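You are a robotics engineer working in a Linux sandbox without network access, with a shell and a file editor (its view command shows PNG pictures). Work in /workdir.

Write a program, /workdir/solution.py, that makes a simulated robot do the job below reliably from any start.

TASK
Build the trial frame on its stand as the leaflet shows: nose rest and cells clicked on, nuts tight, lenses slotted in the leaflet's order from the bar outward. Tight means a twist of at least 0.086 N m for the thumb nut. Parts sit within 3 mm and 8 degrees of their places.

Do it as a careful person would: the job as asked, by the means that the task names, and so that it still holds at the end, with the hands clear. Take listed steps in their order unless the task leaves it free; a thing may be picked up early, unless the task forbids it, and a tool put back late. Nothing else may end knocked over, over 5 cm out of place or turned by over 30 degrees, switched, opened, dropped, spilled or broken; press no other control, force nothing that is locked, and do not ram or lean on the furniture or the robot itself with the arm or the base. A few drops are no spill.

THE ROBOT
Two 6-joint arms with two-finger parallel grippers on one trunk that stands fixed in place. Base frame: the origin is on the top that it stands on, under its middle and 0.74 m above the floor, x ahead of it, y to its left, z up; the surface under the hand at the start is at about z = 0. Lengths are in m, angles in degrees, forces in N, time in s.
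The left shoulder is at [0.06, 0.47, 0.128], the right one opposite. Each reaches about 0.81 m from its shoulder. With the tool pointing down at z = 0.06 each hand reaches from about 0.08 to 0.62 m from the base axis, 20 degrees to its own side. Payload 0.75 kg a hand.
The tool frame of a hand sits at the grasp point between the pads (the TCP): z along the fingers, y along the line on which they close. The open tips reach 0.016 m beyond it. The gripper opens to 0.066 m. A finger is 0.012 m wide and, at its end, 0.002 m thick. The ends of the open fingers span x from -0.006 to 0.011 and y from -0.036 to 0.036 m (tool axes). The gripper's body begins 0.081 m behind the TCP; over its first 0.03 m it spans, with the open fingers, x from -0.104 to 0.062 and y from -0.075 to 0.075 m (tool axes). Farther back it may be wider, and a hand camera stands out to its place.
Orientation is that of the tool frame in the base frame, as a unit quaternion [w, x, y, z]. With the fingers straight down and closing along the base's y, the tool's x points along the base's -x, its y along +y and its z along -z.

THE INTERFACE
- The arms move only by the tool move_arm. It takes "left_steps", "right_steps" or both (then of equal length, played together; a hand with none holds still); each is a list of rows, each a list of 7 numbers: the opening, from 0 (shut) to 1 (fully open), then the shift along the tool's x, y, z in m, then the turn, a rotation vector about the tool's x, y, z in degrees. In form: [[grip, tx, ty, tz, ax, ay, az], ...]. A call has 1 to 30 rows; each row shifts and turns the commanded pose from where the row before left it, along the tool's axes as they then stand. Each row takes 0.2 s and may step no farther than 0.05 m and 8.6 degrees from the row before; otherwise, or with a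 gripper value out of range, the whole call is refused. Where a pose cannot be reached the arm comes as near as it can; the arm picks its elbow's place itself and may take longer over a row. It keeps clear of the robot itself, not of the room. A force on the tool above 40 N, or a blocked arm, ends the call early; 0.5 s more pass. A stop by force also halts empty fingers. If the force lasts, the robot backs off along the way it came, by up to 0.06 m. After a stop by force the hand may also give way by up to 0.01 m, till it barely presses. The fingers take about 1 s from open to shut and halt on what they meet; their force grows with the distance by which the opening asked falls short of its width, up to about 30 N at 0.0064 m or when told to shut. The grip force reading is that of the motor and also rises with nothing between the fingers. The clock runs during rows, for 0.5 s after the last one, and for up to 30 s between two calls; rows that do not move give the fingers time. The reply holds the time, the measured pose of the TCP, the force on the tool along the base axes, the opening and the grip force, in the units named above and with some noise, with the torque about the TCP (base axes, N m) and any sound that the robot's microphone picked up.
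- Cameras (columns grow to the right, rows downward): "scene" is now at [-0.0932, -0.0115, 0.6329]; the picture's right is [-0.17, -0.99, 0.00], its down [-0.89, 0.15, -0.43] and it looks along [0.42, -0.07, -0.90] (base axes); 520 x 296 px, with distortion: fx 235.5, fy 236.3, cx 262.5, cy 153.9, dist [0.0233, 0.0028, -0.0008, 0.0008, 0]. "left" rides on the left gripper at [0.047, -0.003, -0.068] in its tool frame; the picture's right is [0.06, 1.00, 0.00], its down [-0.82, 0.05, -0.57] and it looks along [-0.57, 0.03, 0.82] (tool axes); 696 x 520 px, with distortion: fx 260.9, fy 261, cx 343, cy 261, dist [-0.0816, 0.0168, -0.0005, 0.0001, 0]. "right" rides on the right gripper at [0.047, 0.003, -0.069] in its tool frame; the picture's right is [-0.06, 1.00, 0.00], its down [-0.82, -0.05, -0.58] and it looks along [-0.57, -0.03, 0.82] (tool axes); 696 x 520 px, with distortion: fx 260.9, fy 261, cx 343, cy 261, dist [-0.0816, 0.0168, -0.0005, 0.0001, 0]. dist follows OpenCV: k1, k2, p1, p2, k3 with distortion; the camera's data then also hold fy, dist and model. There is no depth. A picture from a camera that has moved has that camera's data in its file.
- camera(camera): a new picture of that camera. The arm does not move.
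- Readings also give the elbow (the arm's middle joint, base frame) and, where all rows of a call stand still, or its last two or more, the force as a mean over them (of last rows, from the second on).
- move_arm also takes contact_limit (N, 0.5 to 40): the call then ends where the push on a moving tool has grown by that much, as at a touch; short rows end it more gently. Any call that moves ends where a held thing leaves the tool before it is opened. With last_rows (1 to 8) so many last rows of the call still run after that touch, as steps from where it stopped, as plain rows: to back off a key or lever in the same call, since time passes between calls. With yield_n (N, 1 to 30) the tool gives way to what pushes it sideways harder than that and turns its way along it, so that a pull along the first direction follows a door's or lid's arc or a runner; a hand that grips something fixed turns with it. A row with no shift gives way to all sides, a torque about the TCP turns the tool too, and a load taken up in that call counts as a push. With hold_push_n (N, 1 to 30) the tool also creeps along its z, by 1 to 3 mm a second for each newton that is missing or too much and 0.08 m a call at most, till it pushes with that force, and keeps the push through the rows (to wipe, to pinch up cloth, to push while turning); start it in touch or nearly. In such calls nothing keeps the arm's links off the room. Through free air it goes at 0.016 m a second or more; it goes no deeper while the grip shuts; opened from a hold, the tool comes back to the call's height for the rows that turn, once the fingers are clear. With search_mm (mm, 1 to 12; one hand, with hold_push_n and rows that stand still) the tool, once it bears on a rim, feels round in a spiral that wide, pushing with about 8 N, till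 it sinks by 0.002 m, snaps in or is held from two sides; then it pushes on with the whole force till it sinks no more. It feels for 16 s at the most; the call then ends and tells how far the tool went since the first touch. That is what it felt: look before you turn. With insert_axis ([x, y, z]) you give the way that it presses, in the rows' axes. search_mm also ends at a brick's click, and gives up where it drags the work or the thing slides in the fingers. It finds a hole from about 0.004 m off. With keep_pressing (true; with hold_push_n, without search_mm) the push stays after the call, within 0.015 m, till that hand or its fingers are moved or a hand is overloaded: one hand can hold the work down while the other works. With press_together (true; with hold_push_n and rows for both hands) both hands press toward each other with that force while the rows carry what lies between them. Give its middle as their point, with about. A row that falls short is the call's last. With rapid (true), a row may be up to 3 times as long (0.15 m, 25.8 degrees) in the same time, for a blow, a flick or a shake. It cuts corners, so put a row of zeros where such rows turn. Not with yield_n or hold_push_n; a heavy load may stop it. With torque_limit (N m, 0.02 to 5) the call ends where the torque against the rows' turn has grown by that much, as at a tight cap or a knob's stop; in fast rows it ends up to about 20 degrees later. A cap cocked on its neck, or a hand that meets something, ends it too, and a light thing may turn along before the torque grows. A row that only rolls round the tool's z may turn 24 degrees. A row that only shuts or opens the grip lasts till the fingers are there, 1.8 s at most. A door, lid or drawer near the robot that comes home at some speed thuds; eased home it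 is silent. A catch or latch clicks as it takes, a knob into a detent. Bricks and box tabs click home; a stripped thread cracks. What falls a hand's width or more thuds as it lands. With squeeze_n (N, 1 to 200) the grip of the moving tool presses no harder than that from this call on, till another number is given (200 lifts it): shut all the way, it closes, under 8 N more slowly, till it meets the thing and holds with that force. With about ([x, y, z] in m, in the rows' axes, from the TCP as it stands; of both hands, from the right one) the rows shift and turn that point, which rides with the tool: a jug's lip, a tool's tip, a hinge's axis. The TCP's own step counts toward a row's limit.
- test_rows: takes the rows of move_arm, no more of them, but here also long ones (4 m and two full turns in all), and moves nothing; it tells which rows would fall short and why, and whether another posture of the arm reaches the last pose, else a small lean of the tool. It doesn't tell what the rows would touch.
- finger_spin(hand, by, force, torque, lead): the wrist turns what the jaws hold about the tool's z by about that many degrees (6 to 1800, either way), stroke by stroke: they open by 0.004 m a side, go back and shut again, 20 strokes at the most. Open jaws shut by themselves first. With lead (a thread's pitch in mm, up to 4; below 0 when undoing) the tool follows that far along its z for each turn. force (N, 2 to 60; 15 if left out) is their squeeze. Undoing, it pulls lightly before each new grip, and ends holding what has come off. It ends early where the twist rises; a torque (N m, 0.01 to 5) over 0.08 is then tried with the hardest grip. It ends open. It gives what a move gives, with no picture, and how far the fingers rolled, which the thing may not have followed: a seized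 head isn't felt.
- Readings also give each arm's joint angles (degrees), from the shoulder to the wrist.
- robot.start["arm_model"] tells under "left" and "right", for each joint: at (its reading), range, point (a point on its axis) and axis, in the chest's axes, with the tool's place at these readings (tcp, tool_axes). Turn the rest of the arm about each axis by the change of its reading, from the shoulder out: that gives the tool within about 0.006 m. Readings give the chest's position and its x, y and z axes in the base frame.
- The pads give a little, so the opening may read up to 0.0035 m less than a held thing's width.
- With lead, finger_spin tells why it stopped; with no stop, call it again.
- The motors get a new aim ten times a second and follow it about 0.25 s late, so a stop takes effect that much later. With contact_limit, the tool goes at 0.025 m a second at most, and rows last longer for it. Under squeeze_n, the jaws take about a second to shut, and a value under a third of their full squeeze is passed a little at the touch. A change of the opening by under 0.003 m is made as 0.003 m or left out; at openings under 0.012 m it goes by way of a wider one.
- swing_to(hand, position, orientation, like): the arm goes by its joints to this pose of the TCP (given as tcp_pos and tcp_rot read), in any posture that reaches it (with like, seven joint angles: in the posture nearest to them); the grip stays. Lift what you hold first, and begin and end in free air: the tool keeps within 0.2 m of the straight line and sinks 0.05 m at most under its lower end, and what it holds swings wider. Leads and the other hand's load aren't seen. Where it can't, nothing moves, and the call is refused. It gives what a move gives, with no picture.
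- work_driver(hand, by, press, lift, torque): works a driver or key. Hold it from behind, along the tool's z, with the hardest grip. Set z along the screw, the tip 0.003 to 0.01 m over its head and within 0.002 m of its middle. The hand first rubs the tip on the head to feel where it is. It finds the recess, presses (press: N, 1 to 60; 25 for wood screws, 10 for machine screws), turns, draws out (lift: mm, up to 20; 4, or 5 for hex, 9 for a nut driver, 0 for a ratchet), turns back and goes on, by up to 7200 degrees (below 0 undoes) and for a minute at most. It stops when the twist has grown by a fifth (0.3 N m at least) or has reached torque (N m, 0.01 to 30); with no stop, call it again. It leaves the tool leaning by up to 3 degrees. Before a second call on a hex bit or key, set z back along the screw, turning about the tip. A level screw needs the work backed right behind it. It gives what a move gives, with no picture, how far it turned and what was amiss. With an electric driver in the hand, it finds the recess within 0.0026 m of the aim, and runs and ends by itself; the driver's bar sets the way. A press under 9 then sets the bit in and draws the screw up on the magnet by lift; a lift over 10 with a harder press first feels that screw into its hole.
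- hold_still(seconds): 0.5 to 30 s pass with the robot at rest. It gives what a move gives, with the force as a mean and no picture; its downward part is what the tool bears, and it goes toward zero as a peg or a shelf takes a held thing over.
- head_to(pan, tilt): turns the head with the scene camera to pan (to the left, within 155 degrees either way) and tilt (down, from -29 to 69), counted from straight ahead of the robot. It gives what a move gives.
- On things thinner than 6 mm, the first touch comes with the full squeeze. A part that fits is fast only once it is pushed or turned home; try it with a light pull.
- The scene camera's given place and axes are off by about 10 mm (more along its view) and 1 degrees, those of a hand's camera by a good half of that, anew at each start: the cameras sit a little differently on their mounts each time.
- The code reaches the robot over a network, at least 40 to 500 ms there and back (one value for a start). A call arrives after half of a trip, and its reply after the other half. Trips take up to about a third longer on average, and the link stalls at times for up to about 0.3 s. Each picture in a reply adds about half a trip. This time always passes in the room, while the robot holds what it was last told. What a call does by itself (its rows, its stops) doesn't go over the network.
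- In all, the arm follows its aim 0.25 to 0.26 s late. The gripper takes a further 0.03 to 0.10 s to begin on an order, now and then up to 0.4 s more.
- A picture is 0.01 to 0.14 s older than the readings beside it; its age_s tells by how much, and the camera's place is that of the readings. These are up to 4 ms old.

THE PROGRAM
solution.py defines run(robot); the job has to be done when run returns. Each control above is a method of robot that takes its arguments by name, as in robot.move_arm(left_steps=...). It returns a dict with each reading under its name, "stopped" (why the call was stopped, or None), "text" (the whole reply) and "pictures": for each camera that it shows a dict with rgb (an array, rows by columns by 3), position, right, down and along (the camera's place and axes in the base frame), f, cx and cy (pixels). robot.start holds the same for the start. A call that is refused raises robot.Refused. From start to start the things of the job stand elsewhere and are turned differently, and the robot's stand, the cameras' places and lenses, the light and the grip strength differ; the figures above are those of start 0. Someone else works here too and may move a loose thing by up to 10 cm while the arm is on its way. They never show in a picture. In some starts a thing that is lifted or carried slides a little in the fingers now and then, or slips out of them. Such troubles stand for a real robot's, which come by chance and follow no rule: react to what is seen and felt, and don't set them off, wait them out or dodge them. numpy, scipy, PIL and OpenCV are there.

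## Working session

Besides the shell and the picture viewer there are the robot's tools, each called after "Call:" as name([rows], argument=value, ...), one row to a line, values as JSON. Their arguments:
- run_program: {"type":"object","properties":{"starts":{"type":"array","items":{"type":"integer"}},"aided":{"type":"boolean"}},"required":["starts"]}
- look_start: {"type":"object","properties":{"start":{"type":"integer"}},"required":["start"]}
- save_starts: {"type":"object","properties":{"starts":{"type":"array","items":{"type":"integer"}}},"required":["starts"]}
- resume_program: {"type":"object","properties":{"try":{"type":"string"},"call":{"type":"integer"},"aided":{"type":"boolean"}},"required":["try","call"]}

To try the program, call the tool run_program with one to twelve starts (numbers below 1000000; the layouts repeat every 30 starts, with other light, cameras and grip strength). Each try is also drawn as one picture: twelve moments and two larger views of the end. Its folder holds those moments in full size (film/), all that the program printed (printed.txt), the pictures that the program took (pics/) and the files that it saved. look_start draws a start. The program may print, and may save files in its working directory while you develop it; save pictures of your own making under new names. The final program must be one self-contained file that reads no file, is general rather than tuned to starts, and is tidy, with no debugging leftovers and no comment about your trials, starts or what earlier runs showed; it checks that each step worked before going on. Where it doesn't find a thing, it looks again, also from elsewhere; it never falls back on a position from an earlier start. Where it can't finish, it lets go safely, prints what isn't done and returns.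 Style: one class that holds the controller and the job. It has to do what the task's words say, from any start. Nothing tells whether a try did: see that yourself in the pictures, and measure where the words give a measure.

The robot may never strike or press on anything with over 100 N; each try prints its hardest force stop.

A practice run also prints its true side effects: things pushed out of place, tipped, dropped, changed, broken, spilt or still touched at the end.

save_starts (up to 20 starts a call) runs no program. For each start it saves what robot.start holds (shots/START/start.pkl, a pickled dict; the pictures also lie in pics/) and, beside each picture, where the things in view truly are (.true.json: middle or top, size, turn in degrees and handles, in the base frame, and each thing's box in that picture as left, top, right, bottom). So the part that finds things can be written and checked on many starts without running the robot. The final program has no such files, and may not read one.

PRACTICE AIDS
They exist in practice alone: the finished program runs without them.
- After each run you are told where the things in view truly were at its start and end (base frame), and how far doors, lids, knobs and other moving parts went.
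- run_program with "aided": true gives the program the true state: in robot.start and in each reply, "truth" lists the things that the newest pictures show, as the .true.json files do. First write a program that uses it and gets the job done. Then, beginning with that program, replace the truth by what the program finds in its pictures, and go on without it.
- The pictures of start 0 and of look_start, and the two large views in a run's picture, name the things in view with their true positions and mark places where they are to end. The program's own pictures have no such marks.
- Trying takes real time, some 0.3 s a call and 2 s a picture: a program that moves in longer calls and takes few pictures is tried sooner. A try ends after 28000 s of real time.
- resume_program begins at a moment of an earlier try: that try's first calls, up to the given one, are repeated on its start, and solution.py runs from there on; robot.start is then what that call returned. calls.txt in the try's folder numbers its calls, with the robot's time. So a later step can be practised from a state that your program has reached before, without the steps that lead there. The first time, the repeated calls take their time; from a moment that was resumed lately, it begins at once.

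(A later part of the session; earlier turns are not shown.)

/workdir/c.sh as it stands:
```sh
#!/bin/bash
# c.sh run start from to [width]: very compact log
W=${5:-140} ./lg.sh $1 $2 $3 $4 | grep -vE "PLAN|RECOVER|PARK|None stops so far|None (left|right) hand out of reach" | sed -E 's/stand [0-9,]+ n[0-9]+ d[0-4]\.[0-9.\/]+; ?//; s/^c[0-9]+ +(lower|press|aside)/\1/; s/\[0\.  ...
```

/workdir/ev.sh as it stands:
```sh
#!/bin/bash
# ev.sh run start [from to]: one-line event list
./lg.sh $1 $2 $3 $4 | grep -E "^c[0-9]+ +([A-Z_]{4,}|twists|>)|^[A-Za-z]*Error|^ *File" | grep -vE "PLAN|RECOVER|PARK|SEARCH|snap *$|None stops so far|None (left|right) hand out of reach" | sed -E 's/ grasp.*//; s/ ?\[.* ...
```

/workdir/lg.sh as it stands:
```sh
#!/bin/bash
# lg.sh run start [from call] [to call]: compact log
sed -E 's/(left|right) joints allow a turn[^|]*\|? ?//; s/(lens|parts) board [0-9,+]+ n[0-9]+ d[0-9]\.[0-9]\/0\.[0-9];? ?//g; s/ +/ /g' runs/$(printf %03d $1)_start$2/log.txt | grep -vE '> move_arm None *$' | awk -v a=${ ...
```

```bash
cd /workdir; for s in 77 84 97 81; do echo "== $s"; M=4000 ./ev.sh 35 $s | sed -E 's/c[0-9]+ (ins|str)/\1/g' | cut -c1-1900; done
```

```text
== 77
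c0 SURVEY; pk r bar;ins r bar; ex nose; pk l nose;c79 ho nose;ins r nose; ex Lcell; pk l Lcell;c143 ho Lcell;ins r Lcell; ex Rcell; pk l Rcell;c206 ho Rcell;ins r Rcell; pk l Larm;ins l Larm;c260 !bar is not as it was; ex bar;c268 SET_ASIDE left; LOSE Larm;c302 RESEAT bar; ex bar; FIND Larm; ex Larm; pk l Larm;ins l Larm; ex Larm;c385 push Larm; ex Larm; pk l Rarm;ins l Rarm; ex Rarm; pk l Lnut;ins l Lnut; run Lnut 1100 13.10; run Lnut 1022 13.10; tight Lnut; twists 36:6 14 17; ex Rnut; pk l Rnut;ins l Rnut; run Rnut 1100 13.10; run Rnut 1022 13.10; tight Rnut; twists 28:13 13 14; pk r red;ins r red; pk r black;ins r black; pk r yellow;ins r yellow;c907 !yellow does not go in;ins r yellow; pk r blue;ins r blue; pk r green;ins r green;c986 !stand does not show;c987 SURVEY;c996 !stand is nowhere to be seen;c996 SURVEY;c1002 !stand is nowhere to be seen;c1002 SURVEY;c1008 !stand is nowhere to be seen;c1008 SURVEY;c1014 !stand is nowhere to be seen;c1014 SURVEY;c1020 !stand is nowhere to be seen;c1020 SURVEY;c1026 !stand is nowhere to be seen;c1026 SURVEY;c1032 !stand is nowhere to be seen;c1032 SURVEY;c1038 !stand is nowhere to be seen;c1038 SURVEY;c1044 !stand is nowhere to be seen;c1044 SURVEY;c1050 !stand is nowhere to be seen;c1050 SURVEY;c1056 !stand is nowhere to be seen;c1056 SURVEY;c1062 SKIPPED green the stand is nowhere to be seen;c1062 SET_ASIDE right; LOSE green;c1072 SURVEY;c1085 !stand is nowhere to be seen;c1085 SURVEY;c1098 !stand is nowhere to be seen;c1098 SURVEY;c1111 !stand is nowhere to be seen;c1111 SURVEY;c1124 !stand is nowhere to be seen;c1124 SURVEY;c1137 !stand is nowhere to be seen;c1137 SURVEY;c1150 !stand is nowhere to be seen;c1150 SURVEY;c1163 !stand is nowhere to be seen;c1163 SURVEY;c1176 !stand is nowhere to be seen;c1176 SURVEY;c1189 !stand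 is nowhere to be seen;c1189 SURVEY;c1202 !stand is nowhere to be seen;c1202 SURVEY;c1215 !stand 

== 84
c0 SURVEY; pk r bar;ins r bar; pk l nose;ins l nose; pk l Lcell;ins l Lcell;c138 push Lcell; pk l Rcell;ins l Rcell; pk l Larm;ins l Larm;c224 !bar is not as it was; ex bar;c232 SET_ASIDE left; LOSE Larm;c265 RESEAT bar; FIND Larm; ex Larm; pk l Larm;ins l Larm; ex Larm; ex Rarm; pk l Rarm;ins l Rarm; ex Rarm; pk l Lnut;ins l Lnut; run Lnut 1100 13.10; run Lnut 1022 13.10; tight Lnut; twists 32:13 11 18; ex Rnut; pk l Rnut;ins l Rnut; run Rnut 1100 13.10; run Rnut 1022 13.10; tight Rnut; twists 33:10 9 14; pk r red;ins r red; pk r black;ins r black; pk r yellow;ins r yellow; pk r blue;ins r blue; pk r green;ins r green;c978 !green does not go in;ins r green; ex green; LOSE green; FIND green; ex green; LOSE green; ex green; LOSE green;c1104 !green is nowhere to be seen; FIND green; ex green; LOSE green; ex green; LOSE green;c1187 !green is nowhere to be seen; FIND green; ex green; LOSE green; ex green; pk l green;c1220 !green does not show; ex green; LOSE green; FIND green; ex green; LOSE green; ex green; LOSE green; ex green; LOSE green;c1315 !green is nowhere to be seen; FIND green; ex green; LOSE green; ex green; LOSE green; ex green; LOSE green;c1404 !green is nowhere to be seen;TimeoutError;

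== 97
c0 SURVEY; pk r bar;ins r bar; ex nose; pk l nose;c74 ho nose;ins r nose; pk l Lcell;ins l Lcell;c165 push Lcell; ex Rcell; pk l Rcell;c211 ho Rcell;ins r Rcell; pk l Larm;ins l Larm; ex Larm; pk l Rarm;ins l Rarm; ex Rarm; pk l Lnut;ins l Lnut; run Lnut 1100 13.10; run Lnut 1022 13.10; tight Lnut; twists 29:6 16 15; ex Rnut; pk l Rnut;ins l Rnut; run Rnut 1100 13.10; run Rnut 1022 13.10; tight Rnut; twists 33:8 14 11; pk r red;ins r red; pk r black;ins r black; pk r yellow;ins r yellow; pk r blue;ins r blue; pk r green;ins r green;c889 !stand does not show;c890 SURVEY;c897 !stand is nowhere to be seen;c897 SURVEY;c903 !stand is nowhere to be seen;c903 SURVEY;c909 !stand is nowhere to be seen;c909 SURVEY;c915 !stand is nowhere to be seen;c915 SURVEY;c921 !stand is nowhere to be seen;c921 SURVEY;c927 !stand is nowhere to be seen;c927 SURVEY;c933 !stand is nowhere to be seen;c933 SURVEY;c939 !stand is nowhere to be seen;c939 SURVEY;c945 !stand is nowhere to be seen;c945 SURVEY;c951 !stand is nowhere to be seen;c951 SURVEY;c957 !stand is nowhere to be seen;c957 SURVEY;c963 SKIPPED green the stand is nowhere to be seen;c963 SET_ASIDE right; LOSE green;c974 SURVEY;c987 !stand is nowhere to be seen;c987 SURVEY;c1000 !stand is nowhere to be seen;c1000 SURVEY;c1013 !stand is nowhere to be seen;c1013 SURVEY;c1026 !stand is nowhere to be seen;c1026 SURVEY;c1039 !stand is nowhere to be seen;c1039 SURVEY;c1052 !stand is nowhere to be seen;c1052 SURVEY;c1065 !stand is nowhere to be seen;c1065 SURVEY;c1078 !stand is nowhere to be seen;c1078 SURVEY;c1091 !stand is nowhere to be seen;c1091 SURVEY;c1104 !stand is nowhere to be seen;c1104 SURVEY;c1117 !stand is nowhere to be seen;c1117 SURVEY;c1130 !stand is nowhere to be seen;c1130 SURVEY;c1143 !stand is nowhere to be seen;c1143 SURVEY;c1156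 SKIPPED white the stand is nowhere to be seen;str Lcell;c1158 !stand does not show;str Lcell;c

== 81
c0 SURVEY; pk r bar;ins r bar; ex nose; pk l nose;c94 ho nose;ins r nose; pk l Lcell;ins l Lcell; pk l Rcell;ins l Rcell;c221 push Rcell; pk l Larm;ins l Larm; ex Larm; ex Rarm; pk l Rarm;c307 ho Rarm;ins r Rarm; ex Rarm; pk l Lnut;ins l Lnut; run Lnut 1100 13.10; run Lnut 1022 13.10; tight Lnut; twists 34:13 13 15; ex Rnut; pk l Rnut;ins l Rnut; run Rnut 1100 13.10; run Rnut 1022 13.10; tight Rnut; twists 27:12 18 12; pk r red;ins r red; pk r black;ins r black; pk r yellow;ins r yellow; pk r blue;c846 !blue is not between the fingers as it should be; ex blue; pk r blue;c867 ho blue;ins l blue; pk r green;c927 !green is not between the fingers as it should be; ex green; pk r green;c947 !green is not between the fingers as it should be; ex green; pk r green;ins r green; pk r white;c1006 !white is not between the fingers as it should be; ex white; pk r white;ins r white;str Lcell;str Lcell;str Rcell;str Rcell;c1122 CHECK_FRAME;
```

```bash
cd /workdir && wc -l src/*.py && ./c.sh 35 97 860 892
```

```text
   240 src/a_geom.py
   104 src/b_models.py
   329 src/c_vision.py
   190 src/d_arms.py
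   166 src/e_things.py
   267 src/f_control.py
   181 src/g_look.py
   117 src/h_travel.py
   239 src/i_find.py
   193 src/j_plan.py
   416 src/k_hands.py
   138 src/l_job.py
     4 src/m_run.py
  2584 total
c865 #144 R !lens board 56 n37; blue lens 64,65 n94 d0.2/0.2; right cell 51,50 n414 d0.2/0.0
aside [0.8 0.8]; lower 3.92 4.33 [-1.5 -4.6 0.2] [ 0.6 1.2]; lower 0.92 3.91 [-3.1 -7.3 -0.1] [-1. -0.9]; lower -2.08 -2.22 [ 3.2 6.6 -0.2] [ 0.8 0.1]; c872 #145 R right cell 44,45 n436 d0.8/0.1; blue lens 46,50 n121 d1.8/1.8
c872 sits True [-0.5 -0.9] 0.14 [-0.1]
c872 PICK right green lens grasp[ 0. 0. 38.]z[ 0. 0. -1.]y[ 0. -1.] 26.70
c874 #146 R green lens 66,66 n109 d1.0/4.3
c876 #147 R green lens 52,58 n139 d0.4/1.3
aside [0.1]; lower 0.57 0.41 [0.2 1.1 2.1] [0.3 0.1]; lower -0.23 -1.00 [-0.4 -0.9 0.8] [-0. -0.1]; c885 opening 1.90
c887 #148 R !lens board 23,45+8 n883; !parts board 54 n66; green lens 45,46 n94 d0.6/3.7
c887 INSERT right green lens [ 0. 0. 10. 0. 0.] 16.70
c889 #149 R !stand 0,1 n271; !parts board 49,8+3 n114; green lens 58,59 n96 d0.5/1.8; !left cell 13,17 n255; !bar 0,0 n217
c889 SETBACK the stand does not show
c890 SURVEY
```

```bash
cd /workdir && cat src/b_models.py && diff old/src_ctx11/b_models.py src/b_models.py
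```

```text
# ---------------------------------------------------------------------------
# The things of the job. In each, x runs along the bar, z is up and the front
# is toward -y, as they stand in the finished frame.
# ---------------------------------------------------------------------------

PLATE_TOP = 8


def moved(solids, by):
    return [s + np.array(by, float) for s in solids]


def wall(span, foot, top, heights, axis=0):
    """A wall drawn out along an axis that narrows from its foot to its top."""
    low, knee, high = heights
    return prism([(foot[0], low), (foot[1], low), (foot[1], knee), (top[1], high),
                  (top[0], high), (foot[0], knee)], span, axis)


def stand_solids():
    side = wall((60.3, 78.3), (5.5, 8.4), (6.6, 8.4), (64, 70, 72))
    front = [box((60.3, 81.6), (-8.4, 8.4), (8, 64)), *mirrored([side], 1),
             wall((-8.4, 8.4), (78.7, 81.6), (79.7, 81.6), (64, 70, 72), 1)]
    rear = [box((-7.8, 7.8), (-4.9, 4.9), (8, 76.3)),
            *mirrored([wall((-4.9, 4.9), (5.2, 7.8), (6.1, 7.8), (76.3, 80.5, 82.3), 1)])]
    return {'teal': [plate(91.7, 79.7, 9.8, 8)]
            + mirrored(moved(front, (0, -30, 0)) + moved(rear, (70, 50, 0)))}


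def parts_board_solids():
    posts = [box((48.2, 61.8), (y - 4.7, y + 4.7), (8, 70)) for y in (12, 78)]
    posts.append(box((60.2, 71.8), (-76.7, -67.3), (8, 54.3)))
    posts += [prism(circle(1.7, (2, y), 8), (8, 12)) for y in (-75, -35)]
    rest = [box((-7.9, 7.9), (75.1, 84.9), (8, 42)), *mirrored([box((5.6, 7.9), (75.1, 84.9), (42, 48))]),
            prism(circle(5.9), (8, 43)), prism(circle(1.7, count=8), (43, 46.5))]
    return {'wood': [plate(99.8, 99.8, 7.7, 8)],
            'steel': posts + moved(rest, (-42, -65, 0)) + moved(rest, (-80, -65, 0))}


def lens_board_solids():
    holder = mirrored([box((-21.5, 21.5), (2.7, 4.9), (8, 24.2))], 1)
    holder += mirrored([box((20.3, 21.5), (-2.7, 2.7), (8, 24.2))])
    rest = [box((-4.8, 4.8), (-8.4, 8.4), (8, 20)), *mirrored([box((-4.8, 4.8), (6, 8.4), (20, 24))], 1)]
    holders = [s for x in (-62, 0, 62) for y in (-8, -68) for s in moved(holder, (x, y, 0))]
    return {'wood': [plate(99.8, 99.8, 7.7, 8)], 'steel': holders + mirrored(moved(rest, (55, 62, 0)))}


def bar_solids():
    stud = np.vstack([prism(circle(1.9, (70, 0), 16), (0, 8.8)), prism(circle(0.6, (70, 0), 16), (11,))])
    ribs = [box((x - 0.4, x + 0.4), (-4.8, 4.8), (0, 2.2)) for x in (7.9, 21.8, 42)]
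    return {'dark': [box((-77.8, 77.8), (-4.9, 4.9), (-11.8, 0))], 'steel': mirrored([stud] + ribs)}


def clip_solids(half):
    return [box((-half, half), (-8.35, 8.35), (0, 4)), *mirrored([box((-half, half), (5.5, 8.35), (-11, 0))], 1)]


def cell_solids():
    jaw = [box((19.9, 22.9), (-31.3, -9), (-45, -33.1))]
    floor = [box((-8.2, 8.2), (-31.3, -9), (-58, -55.2))]
    for y in (-8.9, -15.9, -22.9, -29.9):
        jaw.append(wall((15.5, 19.9), (y - 1.4, y + 1.4), (y - 0.2, y + 0.2), (-45, -33.5, -31.2)))
        floor.append(wall((-6.6, 6.6), (y - 1.4, y + 1.4), (y - 0.2, y + 0.2), (-55.2, -53, -50.5)))
    hoop = ring(17, 23.3, (-9, -5.7), 1, (0, -35.7)) + [box((-7.8, 7.8), (-9, -5.7), (-14.5, -9))]
    return {'steel': clip_solids(7.8) + hoop + mirrored(jaw) + floor}


def nose_rest_solids():
    pad = carry(pose((5.85, 0, -33.3), (0, -30, 0)), box((-1.3, 1.3), (6.3, 19.6), (-7.6, 7.6)))
    return {'orange': clip_solids(5.9) + [prism(circle(5.15), (4, 11.8))],
            'steel': [box((-2.9, 2.9), (6, 9.3), (-27, -8.6))], 'pale': mirrored([pad])}


def side_arm_solids():
    hook = carry(pose((0, 115.3, -9), (-46.5, 0, 0)), box((-2.85, 2.85), (-23, 23), (-3.8, 3.8)))
    return {'steel': ring(2.8, 6.5, (0, 3), count=16) + [box((-2.4, 2.4), (5, 23.5), (0, 3))],
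            'dark': [box((-4.4, 4.4), (22.6, 99), (0.2, 9.6)), hook]}


def nut_solids():
    return {'brass': ring(2.35, 7.8, (3, 12)) + ring(2.35, 5.5, (0, 3))}


def lens_solids(colour):
    return {colour: ring(13.6, 18.85, (-1.35, 1.35), 1, count=32) + [box((-6.7, 6.7), (-1.35, 1.35), (17, 40.6))]}


def finger_solids():
    """The finger on the +y side of a shut hand, in the tool's frame."""
    def piece(*outline):
        return np.array([(x, y, z) for x, z in outline for y in (
            0.111 * (16 - z) - 0.33, np.interp(z, (-42, -35.5, 16), (25.5, 21.7, 1.7)))])

    bulge = [(19.43 + 7.75 * math.cos(a * RAD), -49.63 + 7.75 * math.sin(a * RAD))
             for a in (45, 25, 5, -15, -35, -55, -72)]
    front, back = [(8.23, 16), (11.93, -1), (19.42, -35.5)], [(-1.47, 16), (-7.97, -1), (-21.1, -35.5)]
    hole = [(2.07, -1), (8.58, -35.5), (9.89, -42.4), (18.86, -51.9), (20.2, -52.6), (17.63, -54.7),
            (-18.45, -54.7), (-11.1, -35.5)]
    neck, heel, toe = (18.9, -38), (-19.5, -58.1), (18.85, -58.1)
    return [piece(*front[:2], *back[:2]), piece(*front[1:], *hole[:2]), piece(front[2], neck, *hole[1:3]),
            piece(neck, *bulge[:4], *hole[2:4]), piece(*bulge[3:], toe, *hole[3:5]), piece(toe, *hole[4:6]),
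            piece(toe, heel, *hole[5:7]), piece(*back[1:], hole[0], hole[7]),
            piece(back[2], (-26.1, -48.6), (-26.9, -52), (-26.7, -54.6), heel, *hole[6:]),
            box((-19.5, 18.85), (7.9, 25.5), (-70.15, -58.1))]
```

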